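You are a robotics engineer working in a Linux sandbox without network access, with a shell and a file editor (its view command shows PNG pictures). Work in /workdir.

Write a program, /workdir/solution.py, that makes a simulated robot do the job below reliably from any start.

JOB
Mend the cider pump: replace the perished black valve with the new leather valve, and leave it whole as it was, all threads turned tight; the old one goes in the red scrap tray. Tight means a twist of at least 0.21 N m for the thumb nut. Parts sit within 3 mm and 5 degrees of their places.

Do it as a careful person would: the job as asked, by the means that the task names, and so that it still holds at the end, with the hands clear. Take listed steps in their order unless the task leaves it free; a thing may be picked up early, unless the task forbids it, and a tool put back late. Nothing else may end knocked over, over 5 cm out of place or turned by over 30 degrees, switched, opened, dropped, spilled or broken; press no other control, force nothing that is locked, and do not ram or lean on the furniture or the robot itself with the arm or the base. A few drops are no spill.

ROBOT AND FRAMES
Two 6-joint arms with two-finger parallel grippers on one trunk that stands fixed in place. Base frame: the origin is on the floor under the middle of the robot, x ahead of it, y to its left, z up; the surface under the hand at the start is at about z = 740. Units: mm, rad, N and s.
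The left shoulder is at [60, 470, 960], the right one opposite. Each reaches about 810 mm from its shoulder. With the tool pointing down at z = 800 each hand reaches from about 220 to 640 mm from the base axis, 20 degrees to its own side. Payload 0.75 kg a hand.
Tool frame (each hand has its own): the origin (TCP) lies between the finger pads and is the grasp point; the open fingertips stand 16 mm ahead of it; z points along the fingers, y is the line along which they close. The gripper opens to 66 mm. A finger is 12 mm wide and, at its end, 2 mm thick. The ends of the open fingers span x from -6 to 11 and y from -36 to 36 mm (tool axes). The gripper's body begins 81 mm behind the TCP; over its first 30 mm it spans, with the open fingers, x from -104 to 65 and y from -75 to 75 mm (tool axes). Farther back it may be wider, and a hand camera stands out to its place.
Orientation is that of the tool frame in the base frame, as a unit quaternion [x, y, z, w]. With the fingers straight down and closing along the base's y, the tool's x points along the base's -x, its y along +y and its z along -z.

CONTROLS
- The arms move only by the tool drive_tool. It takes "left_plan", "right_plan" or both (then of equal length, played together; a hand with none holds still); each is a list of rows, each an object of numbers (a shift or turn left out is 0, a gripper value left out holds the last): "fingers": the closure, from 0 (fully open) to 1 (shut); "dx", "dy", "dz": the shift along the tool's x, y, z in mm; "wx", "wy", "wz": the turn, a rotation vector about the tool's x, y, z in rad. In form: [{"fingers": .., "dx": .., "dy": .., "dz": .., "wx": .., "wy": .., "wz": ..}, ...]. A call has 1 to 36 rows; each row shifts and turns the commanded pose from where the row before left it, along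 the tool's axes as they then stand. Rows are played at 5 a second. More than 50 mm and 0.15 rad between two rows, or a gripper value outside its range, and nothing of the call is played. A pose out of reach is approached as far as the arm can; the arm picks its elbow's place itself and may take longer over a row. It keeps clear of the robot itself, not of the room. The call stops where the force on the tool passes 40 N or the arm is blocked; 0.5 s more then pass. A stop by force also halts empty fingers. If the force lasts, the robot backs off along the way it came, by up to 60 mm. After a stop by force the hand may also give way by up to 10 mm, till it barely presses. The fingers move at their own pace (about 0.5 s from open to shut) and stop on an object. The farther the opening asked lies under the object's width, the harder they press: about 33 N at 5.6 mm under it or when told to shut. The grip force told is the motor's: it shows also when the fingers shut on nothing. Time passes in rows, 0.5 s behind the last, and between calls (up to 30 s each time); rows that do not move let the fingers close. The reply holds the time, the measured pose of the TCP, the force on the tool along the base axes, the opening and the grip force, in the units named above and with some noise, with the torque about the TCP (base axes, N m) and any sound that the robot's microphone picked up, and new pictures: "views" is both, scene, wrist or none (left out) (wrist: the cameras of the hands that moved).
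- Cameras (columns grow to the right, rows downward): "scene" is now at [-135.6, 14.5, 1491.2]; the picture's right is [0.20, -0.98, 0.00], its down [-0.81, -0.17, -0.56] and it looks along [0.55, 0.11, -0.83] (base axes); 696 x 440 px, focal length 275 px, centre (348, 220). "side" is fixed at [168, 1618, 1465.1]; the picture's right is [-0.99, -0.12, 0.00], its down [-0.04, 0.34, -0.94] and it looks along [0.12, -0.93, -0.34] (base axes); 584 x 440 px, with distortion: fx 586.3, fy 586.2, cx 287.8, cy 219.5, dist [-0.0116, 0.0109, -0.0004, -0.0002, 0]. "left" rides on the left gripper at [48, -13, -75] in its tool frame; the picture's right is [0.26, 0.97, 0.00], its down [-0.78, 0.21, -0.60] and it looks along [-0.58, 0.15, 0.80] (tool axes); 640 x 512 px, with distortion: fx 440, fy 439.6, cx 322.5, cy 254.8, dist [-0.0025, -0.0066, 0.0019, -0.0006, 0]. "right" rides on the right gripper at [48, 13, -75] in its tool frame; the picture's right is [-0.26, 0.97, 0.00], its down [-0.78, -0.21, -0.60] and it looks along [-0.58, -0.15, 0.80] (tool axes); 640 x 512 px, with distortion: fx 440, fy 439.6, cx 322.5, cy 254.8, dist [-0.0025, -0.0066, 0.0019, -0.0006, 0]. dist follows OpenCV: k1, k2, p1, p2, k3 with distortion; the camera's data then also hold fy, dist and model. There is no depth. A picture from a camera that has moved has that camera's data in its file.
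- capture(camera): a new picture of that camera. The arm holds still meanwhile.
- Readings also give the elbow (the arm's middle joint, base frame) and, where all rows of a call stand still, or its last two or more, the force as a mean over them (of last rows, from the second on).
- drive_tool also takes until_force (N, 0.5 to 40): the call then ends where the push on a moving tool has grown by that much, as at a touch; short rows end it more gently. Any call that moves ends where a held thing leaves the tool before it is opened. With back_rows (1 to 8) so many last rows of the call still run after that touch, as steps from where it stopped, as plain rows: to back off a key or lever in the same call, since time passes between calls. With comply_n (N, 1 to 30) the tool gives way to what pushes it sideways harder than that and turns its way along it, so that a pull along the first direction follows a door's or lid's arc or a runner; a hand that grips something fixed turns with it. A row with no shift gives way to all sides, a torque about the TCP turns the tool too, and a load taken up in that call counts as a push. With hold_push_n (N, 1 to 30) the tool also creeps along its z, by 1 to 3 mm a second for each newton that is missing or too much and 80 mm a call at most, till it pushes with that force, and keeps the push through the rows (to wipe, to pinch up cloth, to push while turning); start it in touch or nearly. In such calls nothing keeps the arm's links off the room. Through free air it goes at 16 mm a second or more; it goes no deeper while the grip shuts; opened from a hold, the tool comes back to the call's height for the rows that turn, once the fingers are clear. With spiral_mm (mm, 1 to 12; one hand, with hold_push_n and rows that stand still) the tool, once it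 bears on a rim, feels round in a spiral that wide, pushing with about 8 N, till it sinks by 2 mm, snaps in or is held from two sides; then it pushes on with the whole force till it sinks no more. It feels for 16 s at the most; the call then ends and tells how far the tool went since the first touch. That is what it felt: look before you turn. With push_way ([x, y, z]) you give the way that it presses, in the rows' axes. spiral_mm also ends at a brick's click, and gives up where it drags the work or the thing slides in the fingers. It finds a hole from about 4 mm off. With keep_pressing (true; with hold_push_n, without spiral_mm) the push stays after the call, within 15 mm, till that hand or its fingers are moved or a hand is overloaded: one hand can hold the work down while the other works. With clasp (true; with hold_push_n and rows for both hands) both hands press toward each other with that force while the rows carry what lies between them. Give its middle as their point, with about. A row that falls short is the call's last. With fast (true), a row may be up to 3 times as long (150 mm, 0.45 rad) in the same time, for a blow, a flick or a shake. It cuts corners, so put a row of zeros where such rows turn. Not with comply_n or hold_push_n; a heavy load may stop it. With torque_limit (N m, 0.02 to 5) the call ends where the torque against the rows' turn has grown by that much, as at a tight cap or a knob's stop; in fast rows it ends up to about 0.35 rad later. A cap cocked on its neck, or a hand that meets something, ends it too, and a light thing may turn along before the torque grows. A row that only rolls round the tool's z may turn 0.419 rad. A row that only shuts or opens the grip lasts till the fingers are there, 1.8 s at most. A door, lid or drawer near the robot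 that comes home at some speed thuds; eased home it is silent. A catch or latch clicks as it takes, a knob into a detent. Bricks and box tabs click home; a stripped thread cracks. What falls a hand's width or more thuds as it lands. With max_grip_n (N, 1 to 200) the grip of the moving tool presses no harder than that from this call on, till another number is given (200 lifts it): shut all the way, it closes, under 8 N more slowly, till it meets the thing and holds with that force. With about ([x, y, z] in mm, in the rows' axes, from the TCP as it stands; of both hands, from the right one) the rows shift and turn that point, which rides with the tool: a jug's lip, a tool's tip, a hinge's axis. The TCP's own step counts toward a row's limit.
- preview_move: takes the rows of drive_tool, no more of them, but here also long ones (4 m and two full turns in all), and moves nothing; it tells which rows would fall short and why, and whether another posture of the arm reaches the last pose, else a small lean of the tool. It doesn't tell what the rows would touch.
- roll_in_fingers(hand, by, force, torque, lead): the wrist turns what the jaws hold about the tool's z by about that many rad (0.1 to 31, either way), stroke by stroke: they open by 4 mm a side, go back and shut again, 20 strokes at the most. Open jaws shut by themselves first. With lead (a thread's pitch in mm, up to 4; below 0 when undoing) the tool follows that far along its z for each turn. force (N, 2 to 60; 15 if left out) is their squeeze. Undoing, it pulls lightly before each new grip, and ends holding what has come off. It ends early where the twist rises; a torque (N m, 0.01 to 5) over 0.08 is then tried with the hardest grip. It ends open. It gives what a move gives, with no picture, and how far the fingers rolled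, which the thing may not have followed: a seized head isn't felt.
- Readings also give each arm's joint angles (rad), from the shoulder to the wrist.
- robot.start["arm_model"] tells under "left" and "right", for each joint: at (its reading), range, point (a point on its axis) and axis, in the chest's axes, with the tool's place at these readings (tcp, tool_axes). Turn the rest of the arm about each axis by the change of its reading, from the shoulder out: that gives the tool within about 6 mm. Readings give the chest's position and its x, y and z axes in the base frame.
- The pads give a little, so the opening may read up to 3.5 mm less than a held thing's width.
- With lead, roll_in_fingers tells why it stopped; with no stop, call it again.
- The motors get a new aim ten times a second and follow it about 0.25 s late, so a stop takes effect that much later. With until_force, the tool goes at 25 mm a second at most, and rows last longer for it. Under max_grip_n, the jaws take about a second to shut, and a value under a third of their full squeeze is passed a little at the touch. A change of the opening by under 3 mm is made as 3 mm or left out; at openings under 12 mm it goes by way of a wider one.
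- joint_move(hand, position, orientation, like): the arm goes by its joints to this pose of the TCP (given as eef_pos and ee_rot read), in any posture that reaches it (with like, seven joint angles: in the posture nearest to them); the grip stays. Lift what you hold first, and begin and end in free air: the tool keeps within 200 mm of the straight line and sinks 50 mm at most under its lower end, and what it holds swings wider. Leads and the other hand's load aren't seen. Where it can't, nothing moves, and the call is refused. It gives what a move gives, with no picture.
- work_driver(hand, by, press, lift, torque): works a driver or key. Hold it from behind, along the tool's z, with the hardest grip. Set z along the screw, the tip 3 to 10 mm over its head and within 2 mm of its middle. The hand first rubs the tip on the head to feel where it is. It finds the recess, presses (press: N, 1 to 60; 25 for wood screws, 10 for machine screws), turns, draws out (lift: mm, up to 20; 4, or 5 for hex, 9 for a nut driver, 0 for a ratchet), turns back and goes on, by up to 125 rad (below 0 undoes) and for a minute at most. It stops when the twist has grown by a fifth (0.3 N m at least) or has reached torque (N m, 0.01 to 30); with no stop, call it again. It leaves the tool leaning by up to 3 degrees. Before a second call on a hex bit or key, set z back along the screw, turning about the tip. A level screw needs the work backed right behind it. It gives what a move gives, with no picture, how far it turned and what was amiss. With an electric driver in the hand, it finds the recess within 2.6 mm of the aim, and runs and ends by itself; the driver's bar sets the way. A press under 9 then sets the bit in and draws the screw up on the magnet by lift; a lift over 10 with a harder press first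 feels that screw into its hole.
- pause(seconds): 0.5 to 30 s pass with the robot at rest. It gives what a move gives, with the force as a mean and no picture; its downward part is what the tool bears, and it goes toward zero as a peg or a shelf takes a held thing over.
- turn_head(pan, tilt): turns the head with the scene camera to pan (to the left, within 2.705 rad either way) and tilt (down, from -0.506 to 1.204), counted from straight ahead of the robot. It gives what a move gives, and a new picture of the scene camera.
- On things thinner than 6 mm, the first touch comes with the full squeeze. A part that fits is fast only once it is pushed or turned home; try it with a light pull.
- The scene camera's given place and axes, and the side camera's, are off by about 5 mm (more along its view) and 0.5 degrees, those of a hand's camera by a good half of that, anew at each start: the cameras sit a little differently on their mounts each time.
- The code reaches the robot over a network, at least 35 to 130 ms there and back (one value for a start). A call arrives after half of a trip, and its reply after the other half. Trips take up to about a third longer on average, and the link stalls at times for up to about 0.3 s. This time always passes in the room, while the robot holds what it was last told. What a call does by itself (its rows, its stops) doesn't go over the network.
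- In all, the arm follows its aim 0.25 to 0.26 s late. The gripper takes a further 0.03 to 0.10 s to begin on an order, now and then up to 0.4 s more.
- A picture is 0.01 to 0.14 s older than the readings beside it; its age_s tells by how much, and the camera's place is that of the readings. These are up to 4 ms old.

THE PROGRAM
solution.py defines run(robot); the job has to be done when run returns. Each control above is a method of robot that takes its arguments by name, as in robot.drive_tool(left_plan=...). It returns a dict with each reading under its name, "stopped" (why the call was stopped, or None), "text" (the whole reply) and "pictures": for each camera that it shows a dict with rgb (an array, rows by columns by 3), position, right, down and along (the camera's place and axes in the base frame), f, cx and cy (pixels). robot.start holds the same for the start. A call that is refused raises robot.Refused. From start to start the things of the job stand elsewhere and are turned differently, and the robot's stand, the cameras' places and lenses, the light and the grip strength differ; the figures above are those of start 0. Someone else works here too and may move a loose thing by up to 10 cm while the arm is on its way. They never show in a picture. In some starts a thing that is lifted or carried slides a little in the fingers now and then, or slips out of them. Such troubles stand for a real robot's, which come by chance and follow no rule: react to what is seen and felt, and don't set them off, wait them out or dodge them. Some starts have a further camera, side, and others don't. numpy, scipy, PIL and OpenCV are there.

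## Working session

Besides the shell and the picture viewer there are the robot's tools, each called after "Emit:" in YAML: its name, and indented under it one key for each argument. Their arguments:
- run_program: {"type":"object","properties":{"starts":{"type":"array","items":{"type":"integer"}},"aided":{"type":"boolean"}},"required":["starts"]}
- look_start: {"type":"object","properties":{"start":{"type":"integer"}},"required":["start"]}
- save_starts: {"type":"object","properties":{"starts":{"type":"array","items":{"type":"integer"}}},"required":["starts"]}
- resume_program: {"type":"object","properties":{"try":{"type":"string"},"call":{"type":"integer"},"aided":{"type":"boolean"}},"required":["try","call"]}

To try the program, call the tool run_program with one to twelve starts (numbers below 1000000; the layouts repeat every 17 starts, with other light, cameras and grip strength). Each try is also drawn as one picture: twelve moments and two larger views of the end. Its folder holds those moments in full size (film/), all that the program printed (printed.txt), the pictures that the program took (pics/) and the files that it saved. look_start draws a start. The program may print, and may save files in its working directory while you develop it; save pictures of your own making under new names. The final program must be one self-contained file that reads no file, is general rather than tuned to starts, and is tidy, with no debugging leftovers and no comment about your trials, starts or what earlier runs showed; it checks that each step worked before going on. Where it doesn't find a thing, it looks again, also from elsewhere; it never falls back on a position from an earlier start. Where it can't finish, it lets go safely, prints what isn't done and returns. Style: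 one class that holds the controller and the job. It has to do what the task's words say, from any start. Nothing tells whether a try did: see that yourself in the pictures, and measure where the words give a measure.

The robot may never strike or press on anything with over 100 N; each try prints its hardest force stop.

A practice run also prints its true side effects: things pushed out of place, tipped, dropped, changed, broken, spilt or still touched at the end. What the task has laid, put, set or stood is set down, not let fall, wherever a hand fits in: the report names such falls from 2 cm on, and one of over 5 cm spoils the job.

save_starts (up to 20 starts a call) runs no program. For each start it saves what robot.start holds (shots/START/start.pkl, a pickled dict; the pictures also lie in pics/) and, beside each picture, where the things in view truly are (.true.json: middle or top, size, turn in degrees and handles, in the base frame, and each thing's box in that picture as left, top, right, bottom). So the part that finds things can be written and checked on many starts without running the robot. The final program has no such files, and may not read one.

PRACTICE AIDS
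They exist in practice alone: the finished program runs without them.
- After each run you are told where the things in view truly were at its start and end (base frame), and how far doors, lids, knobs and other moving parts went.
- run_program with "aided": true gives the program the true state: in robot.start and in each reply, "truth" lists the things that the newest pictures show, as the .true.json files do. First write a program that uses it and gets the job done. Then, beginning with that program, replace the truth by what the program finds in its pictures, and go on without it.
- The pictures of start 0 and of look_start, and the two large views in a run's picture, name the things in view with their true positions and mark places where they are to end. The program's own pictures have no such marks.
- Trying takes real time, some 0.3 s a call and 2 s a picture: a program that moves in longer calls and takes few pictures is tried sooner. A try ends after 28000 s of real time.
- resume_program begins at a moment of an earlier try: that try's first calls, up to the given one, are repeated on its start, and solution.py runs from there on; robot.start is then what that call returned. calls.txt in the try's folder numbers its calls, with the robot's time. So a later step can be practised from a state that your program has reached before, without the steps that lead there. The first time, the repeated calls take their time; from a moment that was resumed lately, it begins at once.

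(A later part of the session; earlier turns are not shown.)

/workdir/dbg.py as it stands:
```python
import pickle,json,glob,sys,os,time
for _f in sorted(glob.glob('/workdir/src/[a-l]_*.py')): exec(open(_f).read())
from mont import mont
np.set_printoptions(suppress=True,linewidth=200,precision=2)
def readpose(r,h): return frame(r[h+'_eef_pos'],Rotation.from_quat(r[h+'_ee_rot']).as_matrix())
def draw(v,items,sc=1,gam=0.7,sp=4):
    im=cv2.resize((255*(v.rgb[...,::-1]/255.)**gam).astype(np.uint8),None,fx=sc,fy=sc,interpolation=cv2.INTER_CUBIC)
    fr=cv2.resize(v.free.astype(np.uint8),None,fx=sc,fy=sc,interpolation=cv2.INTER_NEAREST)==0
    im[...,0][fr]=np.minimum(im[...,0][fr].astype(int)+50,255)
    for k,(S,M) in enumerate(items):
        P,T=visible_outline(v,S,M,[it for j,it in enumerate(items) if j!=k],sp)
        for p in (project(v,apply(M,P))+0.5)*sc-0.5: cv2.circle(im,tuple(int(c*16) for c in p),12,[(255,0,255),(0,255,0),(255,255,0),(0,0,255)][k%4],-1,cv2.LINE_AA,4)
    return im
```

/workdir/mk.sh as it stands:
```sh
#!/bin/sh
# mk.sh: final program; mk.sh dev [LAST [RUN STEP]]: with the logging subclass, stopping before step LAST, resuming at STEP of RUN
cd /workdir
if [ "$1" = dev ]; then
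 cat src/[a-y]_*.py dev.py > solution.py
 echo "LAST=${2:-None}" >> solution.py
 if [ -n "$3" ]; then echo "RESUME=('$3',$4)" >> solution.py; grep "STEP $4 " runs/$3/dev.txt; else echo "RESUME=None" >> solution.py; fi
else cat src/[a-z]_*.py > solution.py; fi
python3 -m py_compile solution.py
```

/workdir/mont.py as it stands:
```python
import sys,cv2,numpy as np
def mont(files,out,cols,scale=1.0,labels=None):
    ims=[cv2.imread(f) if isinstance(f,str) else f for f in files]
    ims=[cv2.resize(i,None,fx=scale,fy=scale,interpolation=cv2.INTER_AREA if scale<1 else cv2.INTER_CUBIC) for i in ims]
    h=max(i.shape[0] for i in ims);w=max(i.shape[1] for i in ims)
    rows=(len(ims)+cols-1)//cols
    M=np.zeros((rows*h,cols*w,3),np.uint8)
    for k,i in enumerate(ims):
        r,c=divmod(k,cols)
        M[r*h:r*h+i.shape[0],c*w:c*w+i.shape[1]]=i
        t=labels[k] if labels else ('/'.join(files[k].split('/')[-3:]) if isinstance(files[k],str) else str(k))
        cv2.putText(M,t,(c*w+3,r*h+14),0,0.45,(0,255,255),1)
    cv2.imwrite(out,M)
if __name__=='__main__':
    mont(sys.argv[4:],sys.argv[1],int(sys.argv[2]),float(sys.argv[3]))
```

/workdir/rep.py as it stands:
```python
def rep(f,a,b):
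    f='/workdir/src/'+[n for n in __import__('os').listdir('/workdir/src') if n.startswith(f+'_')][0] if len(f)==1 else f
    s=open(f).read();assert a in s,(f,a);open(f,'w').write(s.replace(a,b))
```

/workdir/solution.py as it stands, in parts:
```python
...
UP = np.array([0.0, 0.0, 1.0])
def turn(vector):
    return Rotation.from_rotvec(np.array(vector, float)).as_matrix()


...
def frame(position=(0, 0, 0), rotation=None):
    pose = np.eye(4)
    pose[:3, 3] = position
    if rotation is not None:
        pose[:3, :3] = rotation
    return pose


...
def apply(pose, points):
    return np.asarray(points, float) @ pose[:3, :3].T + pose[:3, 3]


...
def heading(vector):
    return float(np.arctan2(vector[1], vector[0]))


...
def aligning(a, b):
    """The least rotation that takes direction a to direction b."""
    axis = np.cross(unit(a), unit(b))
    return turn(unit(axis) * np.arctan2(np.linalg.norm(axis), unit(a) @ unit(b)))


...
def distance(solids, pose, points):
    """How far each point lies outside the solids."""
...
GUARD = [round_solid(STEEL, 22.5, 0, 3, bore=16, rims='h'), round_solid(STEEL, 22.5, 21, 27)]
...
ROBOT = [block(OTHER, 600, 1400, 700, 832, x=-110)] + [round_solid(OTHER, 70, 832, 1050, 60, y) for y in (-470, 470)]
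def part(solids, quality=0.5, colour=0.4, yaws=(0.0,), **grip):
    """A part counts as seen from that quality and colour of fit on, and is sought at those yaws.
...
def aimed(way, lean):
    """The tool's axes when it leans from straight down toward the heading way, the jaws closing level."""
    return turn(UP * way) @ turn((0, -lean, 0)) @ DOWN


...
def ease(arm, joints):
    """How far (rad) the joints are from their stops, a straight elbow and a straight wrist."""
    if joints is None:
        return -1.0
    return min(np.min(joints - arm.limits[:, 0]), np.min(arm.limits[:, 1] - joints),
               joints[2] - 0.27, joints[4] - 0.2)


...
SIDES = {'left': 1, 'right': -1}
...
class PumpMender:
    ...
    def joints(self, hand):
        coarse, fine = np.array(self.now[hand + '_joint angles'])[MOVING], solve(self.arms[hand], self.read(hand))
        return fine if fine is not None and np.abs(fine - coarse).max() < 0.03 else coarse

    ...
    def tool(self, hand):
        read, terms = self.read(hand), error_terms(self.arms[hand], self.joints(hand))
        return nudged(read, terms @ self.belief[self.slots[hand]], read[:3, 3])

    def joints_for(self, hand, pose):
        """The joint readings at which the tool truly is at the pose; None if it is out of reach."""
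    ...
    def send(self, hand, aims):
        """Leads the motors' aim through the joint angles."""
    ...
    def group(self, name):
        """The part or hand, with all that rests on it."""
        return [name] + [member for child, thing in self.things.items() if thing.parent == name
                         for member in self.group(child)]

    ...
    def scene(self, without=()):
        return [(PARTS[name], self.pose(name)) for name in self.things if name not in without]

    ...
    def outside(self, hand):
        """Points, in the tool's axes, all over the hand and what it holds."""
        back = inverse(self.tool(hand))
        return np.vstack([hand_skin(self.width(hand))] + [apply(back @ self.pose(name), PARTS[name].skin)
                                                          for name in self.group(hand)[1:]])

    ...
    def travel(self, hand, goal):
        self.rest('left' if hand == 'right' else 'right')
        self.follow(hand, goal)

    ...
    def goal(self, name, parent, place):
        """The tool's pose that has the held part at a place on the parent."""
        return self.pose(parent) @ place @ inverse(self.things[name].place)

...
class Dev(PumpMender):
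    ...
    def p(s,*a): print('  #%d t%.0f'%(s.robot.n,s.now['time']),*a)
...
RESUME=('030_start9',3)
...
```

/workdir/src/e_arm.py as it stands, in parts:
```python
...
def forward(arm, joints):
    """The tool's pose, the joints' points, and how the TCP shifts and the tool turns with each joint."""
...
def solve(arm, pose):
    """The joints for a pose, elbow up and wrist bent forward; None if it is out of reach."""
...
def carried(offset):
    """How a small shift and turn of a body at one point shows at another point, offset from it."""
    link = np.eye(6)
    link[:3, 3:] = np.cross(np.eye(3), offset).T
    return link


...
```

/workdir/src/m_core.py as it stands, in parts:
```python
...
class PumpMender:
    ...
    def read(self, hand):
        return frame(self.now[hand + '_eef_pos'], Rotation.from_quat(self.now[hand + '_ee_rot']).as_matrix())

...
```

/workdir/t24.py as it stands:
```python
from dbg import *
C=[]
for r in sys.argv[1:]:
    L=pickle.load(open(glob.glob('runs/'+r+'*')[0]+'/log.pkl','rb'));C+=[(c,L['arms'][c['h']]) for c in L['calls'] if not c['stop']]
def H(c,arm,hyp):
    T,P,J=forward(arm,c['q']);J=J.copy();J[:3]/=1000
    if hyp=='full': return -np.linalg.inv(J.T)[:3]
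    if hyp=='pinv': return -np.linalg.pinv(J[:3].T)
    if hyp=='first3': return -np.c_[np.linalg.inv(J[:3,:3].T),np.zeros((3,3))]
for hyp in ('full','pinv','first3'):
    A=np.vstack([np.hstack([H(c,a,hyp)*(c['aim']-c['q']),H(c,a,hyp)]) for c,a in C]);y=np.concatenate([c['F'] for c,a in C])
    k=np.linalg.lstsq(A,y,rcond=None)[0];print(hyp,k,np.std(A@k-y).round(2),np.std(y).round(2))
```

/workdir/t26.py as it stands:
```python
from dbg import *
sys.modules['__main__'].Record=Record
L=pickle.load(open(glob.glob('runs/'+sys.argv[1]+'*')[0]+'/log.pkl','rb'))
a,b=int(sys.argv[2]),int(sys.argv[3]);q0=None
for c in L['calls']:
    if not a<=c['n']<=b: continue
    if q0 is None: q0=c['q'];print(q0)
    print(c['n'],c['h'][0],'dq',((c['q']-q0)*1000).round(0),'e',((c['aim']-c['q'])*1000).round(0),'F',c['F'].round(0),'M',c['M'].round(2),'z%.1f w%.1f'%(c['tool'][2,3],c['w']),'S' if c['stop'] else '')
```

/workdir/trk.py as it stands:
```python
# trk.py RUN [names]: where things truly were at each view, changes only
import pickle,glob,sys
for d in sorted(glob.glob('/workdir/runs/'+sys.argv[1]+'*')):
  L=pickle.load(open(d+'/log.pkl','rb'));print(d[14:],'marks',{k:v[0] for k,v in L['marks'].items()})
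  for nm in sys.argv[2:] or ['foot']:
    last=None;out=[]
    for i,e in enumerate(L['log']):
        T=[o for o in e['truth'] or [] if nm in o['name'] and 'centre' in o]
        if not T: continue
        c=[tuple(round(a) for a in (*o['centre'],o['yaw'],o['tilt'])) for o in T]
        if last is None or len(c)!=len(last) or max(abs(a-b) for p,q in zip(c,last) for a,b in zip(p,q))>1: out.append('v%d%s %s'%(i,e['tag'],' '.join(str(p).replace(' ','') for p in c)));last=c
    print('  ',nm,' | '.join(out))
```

View /workdir/v/m1.png

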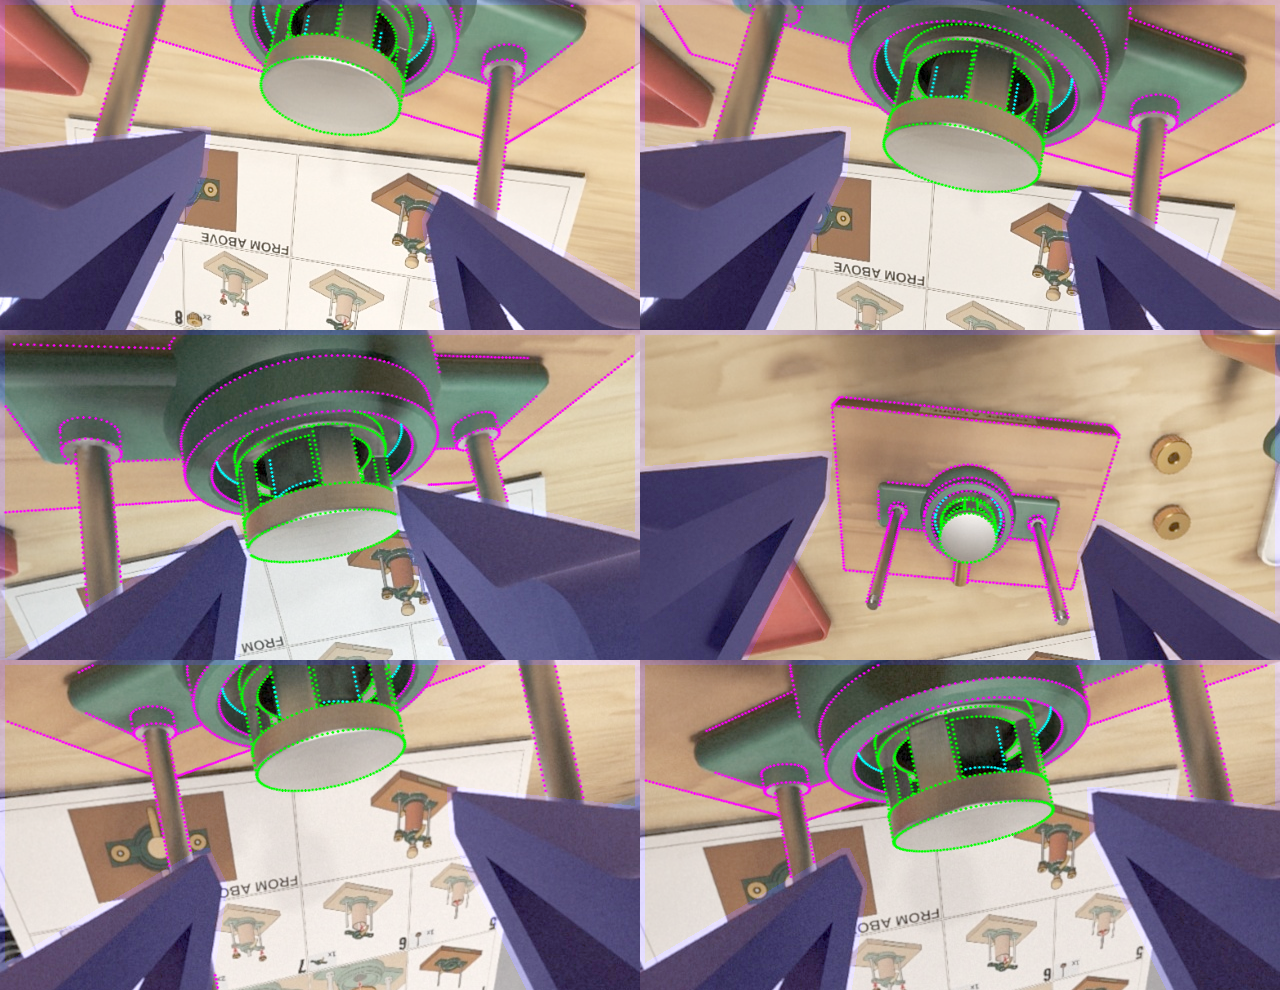

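```bash
cd /workdir
python3 - <<'E'
from rep import rep
rep('c',"height=76, opening=66","height=67, opening=66")
rep('c',"'guard': part(GUARD, pad","'guard': part(GUARD, quality=0.6, yaws=np.arange(4) * np.pi / 8, pad")
E
cat > x2.py <<'E'

rng=np.random.default_rng(5)
def wiggles(s,h,count,loaded=False):
    done=0;tries=0
    while done<count and tries<4000:
        tries+=1;sd=SIDES[h];pts,scene=s.outside(h),s.scene(s.group(h))
        if loaded:
            T=s.tool(h);goal=frame((rng.uniform(290,470),sd*rng.uniform(-130,380),rng.uniform(880,1030)),turn(UP*(rng.uniform(-.7,.7)-heading(T[:3,2])))@s.R0@np.eye(3))
            goal[:3,:3]=turn(UP*(rng.uniform(-.7,.7)-heading(s.R0[:,2])))@s.R0
        else: goal=frame((rng.uniform(280,500),sd*rng.uniform(-130,400),rng.uniform(820,1000)),aimed(rng.uniform(-1.5,1.5),rng.choice([0,.2,.6,.9,1.22])))
        q=s.joints_for(h,goal)
        if ease(s.arms[h],q)<.13 or np.abs(q-s.joints(h)).max()>1.6: continue
        P=apply(goal,pts)
        if P[:,2].min()<795 or P[:,0].max()>545 or distance(ROBOT,np.eye(4),P).min()<45 or min(distance(t.solids,p,P).min() for t,p in scene)<55: continue
        try: s.travel(h,goal)
        except RuntimeError: continue
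        except LookupError: continue
        A=s.motors[h].aim.copy();sg=rng.choice([-1,1],6);d=np.array([.018,.05,.035,.04,.04,.03])*sg
        for a,b in ((0,1),(1,-1),(-1,0)): s.send(h,[A+d*x for x in np.linspace(a,b,4)[1:]])
        done+=1
    s.p('wiggles',h,done,tries)
if RESUME:
    old_take=Dev.take
    def xtake(s,n,g):
        if n=='barrel': wiggles(s,g.hand,12)
        old_take(s,n,g)
        if n=='barrel': s.R0=(s.tool(g.hand)@s.things[n].place)[:3,:3];s.R0=aligning(s.R0[:,2],UP)@s.tool(g.hand)[:3,:3];wiggles(s,g.hand,22,True)
    Dev.take=xtake
else:
    def xun(s,n):
        for h in SIDES: wiggles(s,h,24)
        raise RuntimeError('x')
    Dev.unscrew=xun
E
sh mk.sh dev 9 030_start0 3; cat x2.py >> solution.py; python3 -m py_compile solution.py
```

```text
  #338 t560 === STEP 3 barrel
```

Emit:
resume_program:
  try: "030_start0"
  call: 338
  aided: true

```text
start 0: the program ran to its end; ended at 683 s after 79 calls; force stops 2, the hardest at 40 N; side effects: cp barrel is still touched; picture: runs/035_start0/film.png
truly, at the start (base frame, mm): cider pump foot middle [391.0, 52.0, 822.0], turned -109.0 degrees; new leather valve middle [450.0, 390.0, 753.0], turned -90.0 degrees; copper barrel middle [391.0, 52.0, 836.0], turned -109.0 degrees; pump plunger middle [391.0, 52.0, 875.0], turned -109.0 degrees; pump head middle [374.0, 58.0, 899.0], turned -109.0 degrees; thumb nut middle [410.0, 107.0, 905.0], turned -109.0 degrees; thumb nut middle [372.0, -3.0, 905.0], turned -109.0 degrees; plunger grip middle [391.0, 52.0, 946.0], turned -109.0 degrees; red scrap tray top [457.0, -178.0, 744.0], turned -85.0 degrees; red scrap tray middle [457.0, -178.0, 752.0], turned -85.0 degrees
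truly, at the end (base frame, mm): cider pump foot middle [389.0, 64.0, 822.0], turned -106.0 degrees; new leather valve middle [450.0, 390.0, 753.0], turned -90.0 degrees; valve guard middle [389.0, 65.0, 799.0], turned -106.0 degrees; copper barrel middle [285.0, -26.0, 898.0], turned -78.0 degrees; pump plunger middle [287.0, -30.0, 921.0], turned -77.0 degrees; pump head middle [270.0, -42.0, 959.0], turned -76.0 degrees; thumb nut middle [443.0, 243.0, 749.0], turned 34.0 degrees; thumb nut middle [377.0, 236.0, 749.0], turned 111.0 degrees; plunger grip middle [290.0, -42.0, 990.0], turned -77.0 degrees; perished black valve middle [390.0, 64.0, 791.0], turned -107.0 degrees; red scrap tray top [457.0, -178.0, 744.0], turned -85.0 degrees; red scrap tray middle [457.0, -178.0, 752.0], turned -85.0 degrees; pump leaflet middle [680.0, 28.0, 873.0], turned -85.0 degrees
t682 Stopped, as I find no clear way for the left hand. Not done: lift off the barrel, plunger and head; take out t | The left hand could not be cleared: I find no clear way for the left hand | steps done: 0
```

Emit:
run_program:
  starts: [9]
  aided: true

```text
start 9: the program ran to its end; ended at 205 s after 104 calls; force stops 0; side effects: none; picture: runs/036_start9/film.png
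truly, at the start (base frame, mm): cider pump foot middle [377.0, 117.0, 822.0], turned -83.0 degrees; new leather valve middle [450.0, 490.0, 753.0], turned -90.0 degrees; copper barrel middle [377.0, 117.0, 836.0], turned -83.0 degrees; pump plunger middle [377.0, 117.0, 875.0], turned -83.0 degrees; pump head middle [359.0, 115.0, 899.0], turned -83.0 degrees; thumb nut middle [371.0, 174.0, 905.0], turned -83.0 degrees; thumb nut middle [384.0, 59.0, 905.0], turned -83.0 degrees; plunger grip middle [377.0, 117.0, 946.0], turned -83.0 degrees; red scrap tray top [514.0, -104.0, 744.0], turned -76.0 degrees; white spares dish middle [450.0, 490.0, 746.0], turned -90.0 degrees; pump leaflet middle [694.0, 260.0, 873.0], turned -79.0 degrees; red scrap tray middle [514.0, -104.0, 752.0], turned -76.0 degrees
truly, at the end (base frame, mm): cider pump foot middle [377.0, 117.0, 822.0], turned -83.0 degrees; new leather valve middle [450.0, 490.0, 753.0], turned -90.0 degrees; copper barrel middle [377.0, 117.0, 836.0], turned -83.0 degrees; pump plunger middle [377.0, 117.0, 875.0], turned -83.0 degrees; pump head middle [359.0, 115.0, 899.0], turned -83.0 degrees; thumb nut middle [371.0, 174.0, 905.0], turned -83.0 degrees; thumb nut middle [384.0, 59.0, 905.0], turned -83.0 degrees; plunger grip middle [377.0, 117.0, 946.0], turned -83.0 degrees; red scrap tray top [514.0, -104.0, 744.0], turned -76.0 degrees; pump leaflet middle [694.0, 260.0, 873.0], turned -79.0 degrees; red scrap tray middle [514.0, -104.0, 752.0], turned -76.0 degrees
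t205 #391 t83 RECOVER foot | Stopped, as I find no clear way for the left hand. Not done: lift off the barrel, plunger and head; take out t | steps done: 0
```

```bash
cd /workdir; cut -c1-170 runs/035_start0/dev.txt | grep -v went; python3 t26.py 035 385 420; grep -c . runs/036*/dev.txt; grep wiggles runs/036*/dev.txt
```

```text
  #338 t560 === STEP 3 barrel
  #388 t645 wiggles left 12 93
  #388 t645 take barrel left lean 1.22 merit 0.87 to [285. 280. 740.]
  #392 t651 v0 foot ok q0.85 c0.76 n548 d [-4.4  2.6  1.2] tilt 0.5 
  #393 t652 settle x0 [ 0.7  1.2 -0.8] [ 0.  0. -0.]
  #394 t652 v1 foot ok q0.86 c0.70 n601 d [-0.5 -0.2 -0.4] tilt 0.2 
  #396 t656 settle x1 [-0.2  0.5  0.2] [-0.2 -0.3  0.4]
  #398 t658 clamp left barrel 54.8 32.5
  #400 t660 settle x2 [ 0.6 -1.   5.9] [-0.2 -0.6 -0.2]
  #402 t662 settle x2 [ 1.2 -1.6  6.9] [-0.6 -1.   0.2]
  #404 t664 settle x2 [ 1.  -1.5  2.8] [-0.1  0.1  0.4]
  #406 t667 settle x2 [ 1.5 -3.9  4.5] [-0.3 -0.3  0.3]
  #408 t669 settle x2 [ 0.6 -0.   1.8] [ 0.3 -0.2  0.6]
  #410 t670 v2 barrel ok q0.95 c0.86 n84 d [ 1.8 -0.4  0. ] tilt 0.4 err [-0.1  0.5  0.4] true [390.0, 65.0, 873.0] yaw -107 tilt 1
  #416 STOP stopped in row 3 (left hand): the force on the tool passed its limit at 40 N (the readings are from after the stop); the commanded
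  #417 STOP stopped in row 3 (left hand): the force on the tool passed its limit at 40 N (the readings are from after the stop); the commanded
  #417 t682 wiggles left 1 4000
Stopped, as I find no clear way for the left hand. Not done: lift off the barrel, plunger and head; take out the valve guard; lay the old valve in the scrap tray; seat th
The left hand could not be cleared: I find no clear way for the left hand
[ 0.92 -0.27  2.35 -0.73  0.99  1.6 ]
385 l dq [0. 0. 0. 0. 0. 0.] e [ -3.  -9.   1.   0.   5. -10.] F [ 3. -5. -0.] M [0.05 0.08 0.1 ] z958.0 w37.7 
386 l dq [  7. -55.  39.  33. -45.  24.] e [ 8. -3. -3.  7. 10. -4.] F [ 4. -4.  0.] M [0.15 0.   0.04] z958.4 w37.7 
387 l dq [-24.  30. -19. -36.  26. -38.] e [  3.  11. -15.  -4.  20.  -2.] F [-3.  3. -1.] M [-0.12  0.04 -0.02] z958.9 w37.7 
388 l dq [-10.  -2.   2.  -7.  -3.  -7.] e [ 7. -7. -1.  7.  9. -3.] F [ 4. -4. -1.] M [ 0.1  -0.06 -0.02] z958.5 w37.7 
389 l dq [-10.  -2.   1.  -3.  -3.  -7.] e [ 7. -7. -0.  4.  9. -4.] F [-1.  1. -1.] M [-0.01  0.03 -0.04] z958.5 w65.9 
390 l dq [ 527.  772. -337. -860.  194.  854.] e [ 5.  6. -7. -0. -1. -3.] F [0. 5. 2.] M [-0.01  0.13 -0.04] z891.8 w65.9 
391 l dq [ 411.  839. -394. -969.  116.  870.] e [  1.   7. -10.   7.  -6.  -8.] F [-2.  4.  4.] M [ 0.   -0.14  0.12] z875.0 w65.9 
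393 l dq [ 371.  861. -419. -996.   79.  862.] e [-2.  7. -6. -1. -6. -6.] F [-2.  4.  3.] M [ 0.   -0.06  0.13] z866.9 w65.9 
395 l dq [  305.   916.  -480. -1047.    42.   859.] e [ -3.   6.  -3.  -6. -10.   4.] F [-2.  4.  3.] M [ 0.02 -0.08  0.14] z856.1 w65.9 
396 l dq [  297.   916.  -479. -1059.    26.   861.] e [ 0. -3.  1.  4. -3. -0.] F [ 0. -3. -1.] M [-0.04 -0.09  0.16] z854.6 w65.9 
397 l dq [  297.   916.  -479. -1059.    26.   861.] e [ 2. -3.  1.  2. -3. -4.] F [ 1. -2. -0.] M [ 0.04 -0.06  0.08] z854.5 w65.9 
398 l dq [  297.   916.  -480. -1057.    27.   859.] e [ 2. -3.  2.  0. -4. -1.] F [-2. -0.  0.] M [-0.01  0.    0.2 ] z854.5 w54.8 
399 l dq [  297.   914.  -479. -1052.    24.   856.] e [  2. -23.   1.   6.   0. -15.] F [ 2. -4. -7.] M [-0.14 -0.21  0.  ] z854.4 w54.8 
400 l dq [  296.   910.  -478. -1042.    19.   846.] e [  2. -31.   1.   1.   2. -13.] F [  3.  -6. -11.] M [-0.09 -0.18  0.09] z854.5 w54.8 
401 l dq [  294.   899.  -473. -1033.     2.   828.] e [  4. -41.  -4.   2.  14. -12.] F [  4.  -9. -15.] M [-0.02 -0.21  0.05] z855.1 w54.8 
402 l dq [  295.   890.  -470. -1034.     7.   823.] e [  1. -44.  -1.  -7.   7.  -4.] F [  2.  -7. -16.] M [-0.02  0.1  -0.1 ] z859.5 w54.8 
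403 l dq [  296.   873.  -467. -1024.     9.   803.] e [  1. -46.  -2. -11.  10.   0.] F [  3.  -6. -16.] M [-0.02  0.12 -0.18] z866.3 w54.8 
404 l dq [  297.   871.  -462. -1046.    18.   826.] e [  1. -26.  -3. -10.  13.  -5.] F [  2.  -4. -11.] M [-0.02  0.26  0.01] z869.6 w54.8 
405 l dq [  296.   853.  -454. -1039.    11.   811.] e [  3. -43.  -6.  -9.  12.  -2.] F [  4.  -7. -17.] M [ 0.03  0.1  -0.12] z874.4 w54.8 
406 l dq [  296.   853.  -454. -1033.    12.   808.] e [  2. -28. -17. -10.  13.  -3.] F [  0.   1. -13.] M [ 0.03 -0.13  0.02] z873.9 w54.8 
407 l dq [  296.   843.  -463. -1027.     4.   792.] e [  1. -48. -18.  -9.  14.  -2.] F [  1.  -2. -17.] M [ 0.03 -0.06 -0.03] z880.0 w54.8 
408 l dq [  295.   837.  -463. -1026.     4.   793.] e [  3. -47. -12.  -3.  17.  -5.] F [  2.  -8. -18.] M [ 0.01  0.06 -0.08] z882.7 w54.8 
409 l dq [ 296.  815. -467. -992.    9.  755.] e [  6. -48. -23.  -2.  15. -14.] F [  2.  -2. -17.] M [ 0.02  0.07 -0.19] z891.8 w54.8 
411 l dq [ 405.  723. -380. -899.   79.  746.] e [  5. -44.  -6.  -7.  14.  -7.] F [  4.  -9. -18.] M [ 0.02  0.06 -0.17] z910.4 w54.8 
412 l dq [  557.  1284. -1870.  -481.   964.    -2.] e [  1.   9. -55. -37.  15. -21.] F [ -2.  14. -11.] M [-0.1   0.17 -0.12] z1022.8 w54.8 
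413 l dq [  576.  1294. -1870.  -456.   941.    11.] e [  1. -51. -20. -22.  -2.  -4.] F [  1. -10. -13.] M [ 0.07 -0.1   0.11] z1012.8 w54.8 
414 l dq [  541.  1330. -1904.  -522.  1005.   -31.] e [ -1.  13. -56. -36.  14. -22.] F [ -2.  10. -10.] M [-0.08  0.18 -0.17] z1014.2 w54.8 
415 l dq [  559.  1334. -1889.  -498.   976.   -13.] e [  0. -41. -37. -20.   3. -10.] F [  0.  -7. -14.] M [ 0.07 -0.05  0.1 ] z1004.4 w54.8 
416 l dq [  567.  1337. -1750.  -459.   898.    34.] e [0. 0. 0. 0. 0. 0.] F [-1. 15. -8.] M [-0.08  0.   -0.06] z961.4 w54.8 S
417 l dq [  564.  1338. -1601.  -437.   830.   105.] e [0. 0. 0. 0. 0. 0.] F [-0. 13. -8.] M [-0.07 -0.06 -0.13] z918.6 w54.8 S
51
  #386 t74 wiggles left 12 93
```

```bash
cd /workdir; ls -l --time-style=full-iso runs/035*/ runs/036*/ | grep -E "dev.txt|calls|film.png"; python3 t24.py 035 036; python3 t24.py 035; python3 t24.py 036
cat > t29.py <<'E'
from dbg import *
def load(runs):
    D=[]
    for r in runs:
        L=pickle.load(open(glob.glob('runs/'+r+'*')[0]+'/log.pkl','rb'));last={}
        for c in L['calls']:
            p=last.get(c['h']);last[c['h']]=c
            if p is None or c['stop'] or p['stop']: continue
            arm=L['arms'][c['h']];T,P,J=forward(arm,c['q']);ax=J[3:].T
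            lev=lambda X:np.array([np.cross(ax[j],X-P[j])[2] for j in range(6)])/1000
            D.append(Record(run=r,n=c['n'],h=c['h'],q=c['q'],e=c['aim']-c['q'],dq=c['q']-p['q'],da=c['aim']-p['aim'],rows=c['rows'],held=c['held'],w=c['w'],F=c['F'],elbow=lev(P[2]),wrist=lev(P[4]),tcp=lev(T[:3,3]),hand=lev(apply(T,(0,0,-110))),J=J))
    return D
if __name__=='__main__':
    import matplotlib;matplotlib.use('Agg');import matplotlib.pyplot as plt
    D=load(sys.argv[1:]);fig,A=plt.subplots(2,3,figsize=(15,9))
    for j,a in enumerate(A.flat):
        for d in D:
            if d.rows!=3 and not d.held: continue
            if abs(d.dq[j])<.003: continue
            g=(.8*d.elbow[j]/2*(j<2)+.6*(d.elbow[j]*(j<2)+d.wrist[j])/2*(j<3)+.9*d.hand[j])*9.81
            a.plot(g,d.e[j]*1000,('^' if d.dq[j]>0 else 'v'),color='r' if d.held else 'bgkcm'[sys.argv[1:].index(d.run)],mfc='none' if d.dq[j]<0 else None)
        a.set_title('q%d'%(j+1));a.grid()
    plt.tight_layout();plt.savefig('v/m1.png',dpi=80)
E
python3 t29.py 035 036
```

```text
-rw-r--r-- 1 agent agent    9309 1970-01-01 00:00:00.000000000 +0000 calls.txt
-rw-r--r-- 1 agent agent    2387 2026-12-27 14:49:43.244007389 +0000 dev.txt
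-rw-r--r-- 1 agent agent 1597627 1970-01-01 00:00:00.000000000 +0000 film.png
-rw-r--r-- 1 agent agent    2173 1970-01-01 00:00:00.000000000 +0000 calls.txt
-rw-r--r-- 1 agent agent    3650 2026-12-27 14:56:42.688833869 +0000 dev.txt
-rw-r--r-- 1 agent agent 1628206 1970-01-01 00:00:00.000000000 +0000 film.png
full [-0.02  0.02 -0.02  0.04  0.03 -0.1   0.31 -0.67 -0.26 -0.43  0.16 -0.38] 4.68 4.84
pinv [  0.02  -0.3   -0.08   0.02  -0.06 -63.8   -0.02  -1.17   0.68  -0.12  -0.97 293.52] 4.68 4.84
first3 [ 0.01 -0.02  0.01 -0.    0.    0.   -0.01 -0.58 -0.34  0.    0.    0.  ] 4.79 4.84
full [  36.27   74.28    2.68 -100.43  -46.29  -54.25    2.19   -1.11   -0.9    -2.83   -0.63   -1.72] 2.95 5.38
pinv [    64.36    129.07    207.06     44.31     58.44 -15496.01     -0.1       0.6      -0.07      0.31      0.46   1083.07] 2.76 5.38
first3 [16.3  81.14 12.01 -0.   -0.    0.   -0.17 -0.4  -0.34  0.    0.    0.  ] 3.36 5.38
full [-0.02  0.08 -0.05  0.05  0.14 -0.1   0.28  0.08  0.24 -0.72  0.53 -0.34] 4.14 4.28
pinv [ -0.04  -0.21  -0.05   0.01  -0.1  -77.82   0.19  -0.66   0.56  -0.25  -0.95  83.33] 4.19 4.28
first3 [ 0.02 -0.07  0.05 -0.   -0.    0.    0.   -0.11 -0.41  0.    0.    0.  ] 4.23 4.28Traceback (most recent call last):
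  File "/workdir/t29.py", line 14, in <module>
    import matplotlib;matplotlib.use('Agg');import matplotlib.pyplot as plt
    ^^^^^^^^^^^^^^^^^
ModuleNotFoundError: No module named 'matplotlib'
```

```bash
cd /workdir
python3 - <<'E'
s=open('t29.py').read()
s=s[:s.index("if __name__")]+'''def scatter(panels,file='v/m1.png',cols=3):
    ims=[]
    for title,pts in panels:
        im=np.full((400,430,3),255,np.uint8);X=np.array([p[:2] for p in pts]);lo,hi=X.min(0),X.max(0)+1e-9;m=lambda p:(int(40+(p[0]-lo[0])/(hi[0]-lo[0])*370),int(370-(p[1]-lo[1])/(hi[1]-lo[1])*340))
        for y in np.arange(np.ceil(lo[1]/10)*10,hi[1],10): cv2.line(im,m((lo[0],y)),m((hi[0],y)),(0,0,0) if y==0 else (220,220,220));cv2.putText(im,'%d'%y,(2,m((0,y))[1]),0,.4,(0,0,0))
        for x in np.linspace(lo[0],hi[0],5): cv2.putText(im,'%.1f'%x,(m((x,0))[0]-12,392),0,.4,(0,0,0))
        for p in pts: cv2.circle(im,m(p),4,p[2],-1 if p[3] else 1,cv2.LINE_AA)
        cv2.putText(im,title,(60,18),0,.6,(0,0,0));ims.append(im)
    mont(ims,file,cols,1.,['']*len(ims))
def grav(d): return np.array([(.8*d.elbow[j]/2*(j<2)+.6*(d.elbow[j]*(j<2)+d.wrist[j])/2*(j<3)+.9*d.hand[j])*9.81 for j in range(6)])
if __name__=='__main__':
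    D=load(sys.argv[1:]);C=[(200,0,0),(0,150,0),(0,0,0),(200,200,0),(200,0,200),(0,150,200)]
    scatter([('q%d'%(j+1),[(grav(d)[j],d.e[j]*1000,(0,0,255) if d.held else C[sys.argv[1:].index(d.run)],d.dq[j]>0) for d in D if abs(d.dq[j])>.004]) for j in range(6)])
'''
open('t29.py','w').write(s)
E
python3 t29.py 035
```

```text
(no output)
```

View /workdir/v/m1.png

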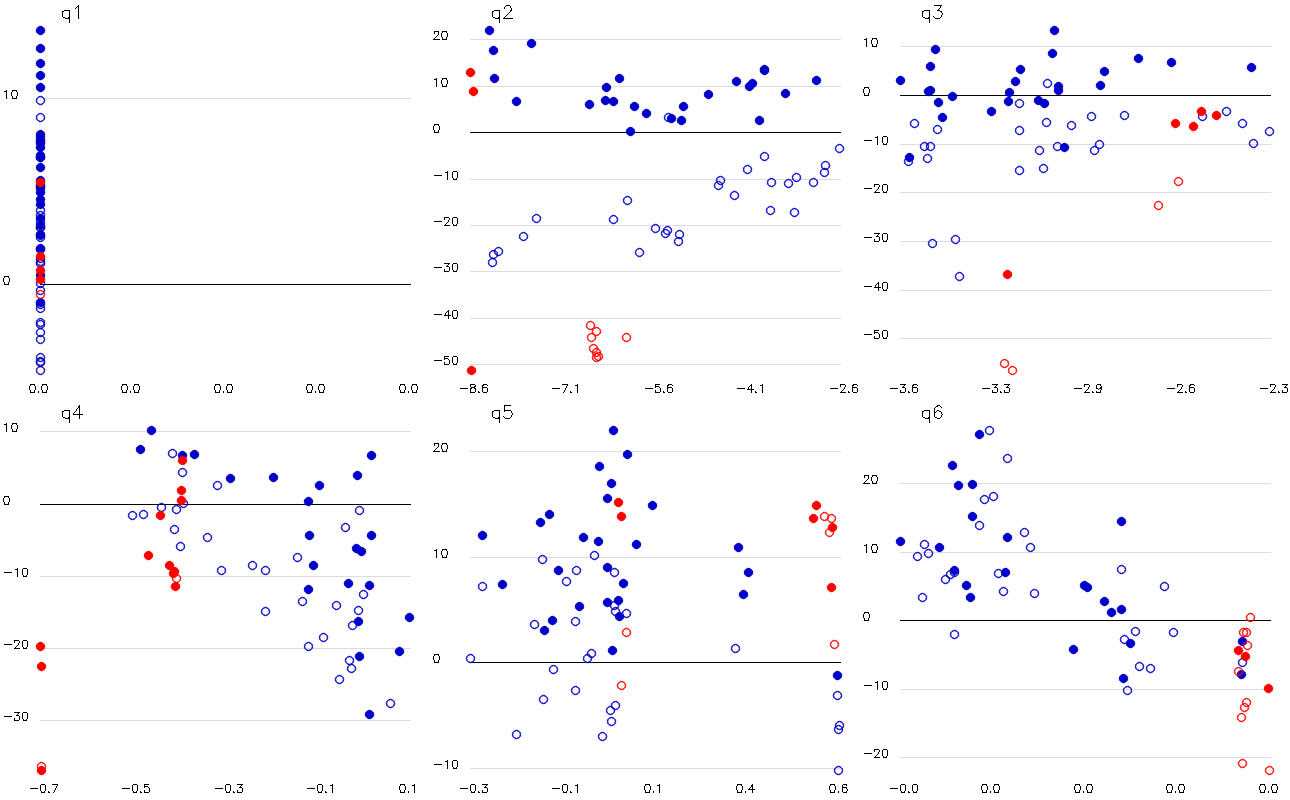

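```bash
cd /workdir; cat > t30.py <<'E'
from t29 import *
for runs in (['035'],['031'],['032'],['033']):
    D=[d for d in load(runs) if d.h==('left' if runs==['035'] else 'right')]
    A=[];y=[];who=[]
    for d in D:
        if d.held and runs!=['035']: continue
        if d.w<60 and d.w>50 and d.n<402: continue
        T=forward(ARM:=pickle.load(open(glob.glob('runs/'+runs[0]+'*')[0]+'/log.pkl','rb'))['arms'][d.h] if not A else ARM,d.q)[0]
        G=np.linalg.solve(d.J,carried(T[:3,3]-(350,0,950)));g=grav(d)
        for j in range(6):
            if abs(d.dq[j])<.003 or np.sign(d.dq[j])!=np.sign(d.da[j]): continue
            s=np.sign(d.dq[j]);o=np.eye(6)[j];L=bool(d.held)*d.tcp[j]
            A.append(np.r_[G[j]*[1,1,1,1e-3,1e-3,1e-3]*1000,o*g[j],o*s,o*s*abs(g[j]),o*L,o*s*abs(L)]);y.append(d.e[j]*1000);who.append((j,d.n))
    A=np.array(A);y=np.array(y);reg=np.r_[[.2]*3,[.05]*3,[.2]*6,[.2]*6,[.3]*6,[.02]*6,[.1]*6]
    x=np.linalg.solve(A.T@A+np.diag(reg**2),A.T@y);r=y-A@x;J=np.array(who)[:,0]
    print(runs,len(y),'E',x[:6]);print(' sag/g',x[6:12],'\n play',x[12:18],'\n play/g',x[18:24],'\n load',x[24:30],'\n play/load',x[30:]);print(' rms',[r[J==j].std().round(1) for j in range(6)])
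    print([(w,round(a)) for w,a in zip(who,r) if abs(a)>7])
for i in range(0,17,3):
    s=pickle.load(open(f'shots/{i}/start.pkl','rb'));print(s['left_eef_pos'],s['left_ee_rot'],s['right_eef_pos'],s['right_ee_rot'])
E
python3 t30.py; grep -h -m1 "STOP" runs/0[0-2]*/printed.txt | head -3; grep -rh "the commanded" runs/*/printed.txt | sort | uniq -c | sort -rn | head -3
```

```text
['035'] 368 E [-0.48  0.24 -8.97 16.5  11.16  3.17]
 sag/g [0.   3.17 1.06 7.39 0.33 0.  ] 
 play [ 2.7   2.97 -1.23  3.13  5.18  1.77] 
 play/g [ 0.    1.8   2.26  5.87 -3.77 -0.01] 
 load [  0.    33.36  43.35 168.3  101.18   1.69] 
 play/load [  0.    18.11  16.81 -21.66 -13.98   0.01]
 rms [np.float64(2.0), np.float64(4.1), np.float64(5.3), np.float64(3.8), np.float64(3.7), np.float64(4.5)]
[((2, 345), 8), ((2, 346), 7), ((4, 346), -8), ((1, 347), -8), ((5, 347), -9), ((2, 351), -13), ((3, 351), -9), ((5, 351), 9), ((3, 356), -10), ((5, 356), 9), ((2, 360), 14), ((4, 360), -8), ((2, 361), 14), ((2, 363), 10), ((2, 364), -12), ((1, 365), 24), ((5, 367), -9), ((2, 369), -14), ((4, 369), 8), ((1, 373), 7), ((2, 373), -12), ((2, 375), 8), ((3, 381), 8), ((5, 385), -9), ((5, 386), -8), ((3, 395), -8), ((5, 403), 8), ((3, 412), -10), ((5, 413), 9), ((2, 415), -8), ((3, 415), 8)]
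['031'] 32 E [ -1.76  -2.55  18.03  21.7  -20.79  -2.68]
 sag/g [ 0.   -4.12  5.6  -4.36  1.82 -0.  ] 
 play [ 3.04 -1.07 -3.05 -0.85 18.26  2.49] 
 play/g [ 0.    1.83  2.49  0.2  -0.81 -0.  ] 
 load [0. 0. 0. 0. 0. 0.] 
 play/load [0. 0. 0. 0. 0. 0.]
 rms [np.float64(2.4), np.float64(2.2), np.float64(2.6), np.float64(4.2), np.float64(3.7), np.float64(4.8)]
[((3, 308), 7), ((5, 308), -8), ((5, 313), 7)]
['032'] 36 E [ -1.82   0.63   9.92  15.03 -11.94   7.67]
 sag/g [ 0.   -2.6   2.74 -4.83 -0.58  0.  ] 
 play [2.57 0.92 1.87 1.28 3.68 0.04] 
 play/g [ 0.    1.15  1.22 -0.08 -2.67  0.  ] 
 load [0. 0. 0. 0. 0. 0.] 
 play/load [0. 0. 0. 0. 0. 0.]
 rms [np.float64(1.8), np.float64(1.1), np.float64(2.9), np.float64(2.6), np.float64(3.0), np.float64(2.6)]
[]
['033'] 40 E [ -2.77  -1.54   7.57  -0.92 -11.8    7.69]
 sag/g [ 0.   -2.31  6.08 -9.81 -3.06 -0.  ] 
 play [2.06 4.59 1.67 2.87 6.43 2.36] 
 play/g [ 0.    1.03  2.7  -0.17 -5.27 -0.  ] 
 load [0. 0. 0. 0. 0. 0.] 
 play/load [0. 0. 0. 0. 0. 0.]
 rms [np.float64(1.0), np.float64(1.5), np.float64(0.9), np.float64(3.5), np.float64(3.5), np.float64(2.7)]
[]
[269.1, 106.3, 1115.8] [0.002, 1.0, 0.007, -0.004] [279.4, -71.2, 1083.3] [-0.002, 1.0, -0.007, -0.004]
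[282.6, 59.8, 1083.1] [0.003, 1.0, 0.007, -0.004] [387.1, -343.8, 1084.5] [-0.001, 1.0, -0.003, -0.005]
[263.6, 119.1, 1105.5] [0.002, 1.0, 0.007, -0.004] [273.0, -93.4, 1083.0] [-0.003, 1.0, -0.008, -0.004]
[405.4, 319.1, 1084.3] [0.001, 1.0, 0.003, -0.007] [285.4, -42.0, 1082.6] [-0.003, 1.0, -0.007, -0.003]
[265.8, 113.5, 1083.5] [0.003, 1.0, 0.006, -0.004] [315.9, -158.1, 1084.1] [-0.002, 1.0, -0.006, -0.004]
[308.1, 174.6, 1112.2] [0.001, 1.0, 0.006, -0.003] [284.1, -49.5, 1082.9] [-0.002, 1.0, -0.007, -0.004]
      1 touch t247 [373.8 175.4 919.3] F [-1.1, -1.6, 1.1] M [-0.14, -0.01, -0.02] w 26.7 g 32.9 stopped in row 7 (left hand): the force on the tool changed by as much as was asked; the commanded pose now lies on the row's line, as far along as the tool got 
      1 stroke 20 -1.46 t422 [376.2 176.1 916.2] F [0.7, -1.3, 1.5] M [0.2, 0.07, -0.31] w 25.1 g 33.1 stopped in row 4 (left hand): the torque grew by the amount asked; the commanded pose is now the measured one 
      1 stroke 2 t267 [379.7 185.5 905.7] F [1.5, -1.6, 1.4] M [-0.04, 0.03, -0.01] w 0.0 g 24.2 stopped in row 4 (left hand): the held thing left the tool; the commanded pose is now the measured one 
```

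```bash
cd /workdir; grep -v "went\|settle" runs/030_start1/dev.txt | sed -n '/STEP 1 /,$p' | cut -c1-150 | head -60; python3 trk.py 030_start1 foot nut | cut -c1-1500 | head -3
```

```text
  #20 t45 === STEP 1 first nut
  #20 t45 turning False left span 1.3 lean 0.00
  #24 t54 v8 foot ok q0.59 c0.37 n629 d [-2.3  2.6  0.1] tilt 0.4 
  #28 t57 v9 foot ok q0.63 c0.38 n641 d [-0.1 -0.3  0.3] tilt 0.2 
  #47 t91 v10 foot ok q0.60 c0.38 n697 d [0.2 0.5 0. ] tilt 0.0 
  #65 t123 v11 foot ok q0.63 c0.36 n694 d [0.5 0.5 0.1] tilt 0.2 
  #84 t157 v12 foot ok q0.62 c0.41 n688 d [0.6 0.2 0.2] tilt 0.2 
  #93 t171 turning True left span 1.0 lean 0.00
  #96 t176 v13 foot ok q0.65 c0.40 n667 d [-0.8  0.6  0. ] tilt 0.2 
  #98 t177 v14 foot ok q0.67 c0.41 n702 d [ 0.2 -0.3 -0.1] tilt 0.0 
  #102 t182 clamp left first nut 25.4 33.1
  #105 t188 pull False 0.7 25.0
  #107 t188 v15 foot BAD q0.63 c0.24 n676 d [-2.8  1.4  0.4] tilt 0.1 
  #107 t188 v15 foot BAD q0.63 c0.24 n676 d [-2.8  1.4  0.4] tilt 0.1 
  #107 t188 RECOVER foot
  #110 t193 v16 foot ok q0.82 c0.60 n727 d [464.1  47.7 738.2] tilt 0.3 
  #112 t201 v17 foot ok q0.79 c0.61 n879 d [-0.1  1.6 -0.5] tilt 0.4 
  #112 t201 turning True left span 1.0 lean 0.00
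  #115 t206 v18 foot ok q0.66 c0.41 n618 d [-0.6  1.6  0.6] tilt 0.2 
  #117 t208 v19 foot ok q0.70 c0.42 n685 d [-0.2 -0.1 -0.3] tilt 0.1 
  #126 t218 clamp left first nut 26.5 33.3
  #129 t223 pull False 2.5 25.0
  #131 t224 v20 foot BAD q0.61 c0.29 n666 d [-0.7  0.4  1. ] tilt 0.2 
  #131 t224 v20 foot BAD q0.61 c0.29 n666 d [-0.7  0.4  1. ] tilt 0.2 
  #131 t224 RECOVER foot
  #134 t229 v21 foot ok q0.82 c0.62 n726 d [463.5  48.6 737.8] tilt 0.2 
  #136 t238 v22 foot ok q0.77 c0.59 n885 d [-0.1  0.6 -0.5] tilt 0.2 
  #136 t238 turning True left span 1.0 lean 0.00
  #139 t243 v23 foot ok q0.67 c0.39 n652 d [0.1 0.7 0.4] tilt 0.1 
  #141 t245 v24 foot ok q0.67 c0.35 n677 d [ 0.5 -0.1 -0.1] tilt 0.1 
  #145 t250 clamp left first nut 26.9 33.2
  #148 t255 pull False 3.1 25.0
  #150 t256 v25 foot BAD q0.62 c0.30 n661 d [-0.6  0.1  0.8] tilt 0.2 
  #150 t256 v25 foot BAD q0.62 c0.30 n661 d [-0.6  0.1  0.8] tilt 0.2 
  #150 t256 RECOVER foot
  #153 t261 v26 foot ok q0.82 c0.61 n722 d [464.2  48.4 738.3] tilt 0.2 
  #155 t269 v27 foot ok q0.78 c0.59 n880 d [-0.5  0.9 -0.3] tilt 0.2 
  #155 t269 turning True left span 1.0 lean 0.00
  #158 t274 v28 foot ok q0.63 c0.44 n637 d [-0.5  0.4  0.2] tilt 0.2 
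  #160 t276 v29 foot ok q0.69 c0.42 n681 d [ 0.3 -0.4  0.3] tilt 0.1 
  #164 t281 clamp left first nut 26.1 33.3
  #167 t286 pull False 3.0 25.0
  #169 t287 v30 foot ok q0.57 c0.34 n668 d [-0.9  0.5  0.5] tilt 0.3 
  #173 t294 clamp left first nut 26.5 32.8
  #175 t298 pull True 8.2 26.1
  #177 t300 v31 first nut ok q0.71 c0.44 n99 d [ 0.6 -0.2 -0.7] tilt 1.3 err [ 1.8 -0.3 -1.1] true [432.0, 110.0, 936.0] yaw 95 tilt 1
  #180 t306 v32 first nut BAD q0.45 c0.71 n100 d [ 0.7 -0.1 -1.4] tilt 0.7 err [ 2.4  0.7 -1.3] true [411.0, 206.0, 770.0] yaw 128 tilt 1
  #185 t312 lower -0.2 aside [-1.6  1.1] F [-7.6, 5.7, 20.3]
  #189 t315 v33 first nut ok q0.63 c0.71 n124 d [ 0.6  0.4 -1.5] tilt 0.2 err [ 3.2  0.6 -1.5] true [410.0, 207.0, 749.0] yaw 127 tilt 0
Done: take off the first nut
  #189 t315 === STEP 2 second nut
  #189 t315 turning False right span 1.2 lean 0.33
  #193 t325 v34 foot ok q0.71 c0.55 n555 d [-4.   6.9  2.9] tilt 1.2 
  #197 t329 v35 foot ok q0.72 c0.53 n526 d [0.4 0.4 0.1] tilt 0.2 
  #209 STOP stopped in row 3 (right hand): the held thing left the tool; the commanded pose is now the measured one
  #211 t347 RECOVER foot
  #215 t355 v36 foot ok q0.79 c0.63 n700 d [490.9  56.4 738.2] tilt 0.2 
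  #217 t364 v37 foot ok q0.75 c0.70 n943 d [-0.2 -0.4 -1.2] tilt 0.4 
  #217 t364 turning False right span 0.8 lean 0.50
  #221 t373 v38 foot ok q0.68 c0.56 n354 d [-0.3 -1.1  0.8] tilt 0.3 
030_start1 marks {0: 0, 1: 20, 2: 189}
   foot v0#3 (463,55,822,-62,0) | v15#107 (461,57,822,-61,0) | v36#215 (482,60,822,-49,0)
   nut v0#3 (435,106,905,-62,0) (490,4,905,-62,0) | v10#47 (435,106,907,86,0) (490,4,905,-61,0) | v11#65 (435,107,908,-109,0) (491,5,905,-61,0) | v12#84 (436,107,910,59,0) (491,5,905,-62,0) | v13#96 (436,107,911,-152,0) (491,5,905,-62,0) | v15#107 (433,108,911,-97,0) (489,7,905,-61,0) | v20#131 (432,108,911,-51,0) (489,7,905,-61,0) | v25#150 (432,108,911,-8,0) (489,7,905,-61,0) | v30#169 (432,109,912,39,0) (489,7,905,-61,0) | v31#177 (432,110,936,95,1) (489,7,905,-61,0) | v32#180 (411,206,770,128,1) (489,7,905,-61,0) | v33#189 (410,207,749,127,0) (489,7,905,-61,0) | v36#215 (410,207,749,127,0) (520,16,905,-49,0) | v40#236 (410,207,749,127,0) (520,16,905,13,0) | v41#253 (410,207,749,127,0) (520,15,905,18,0)
```

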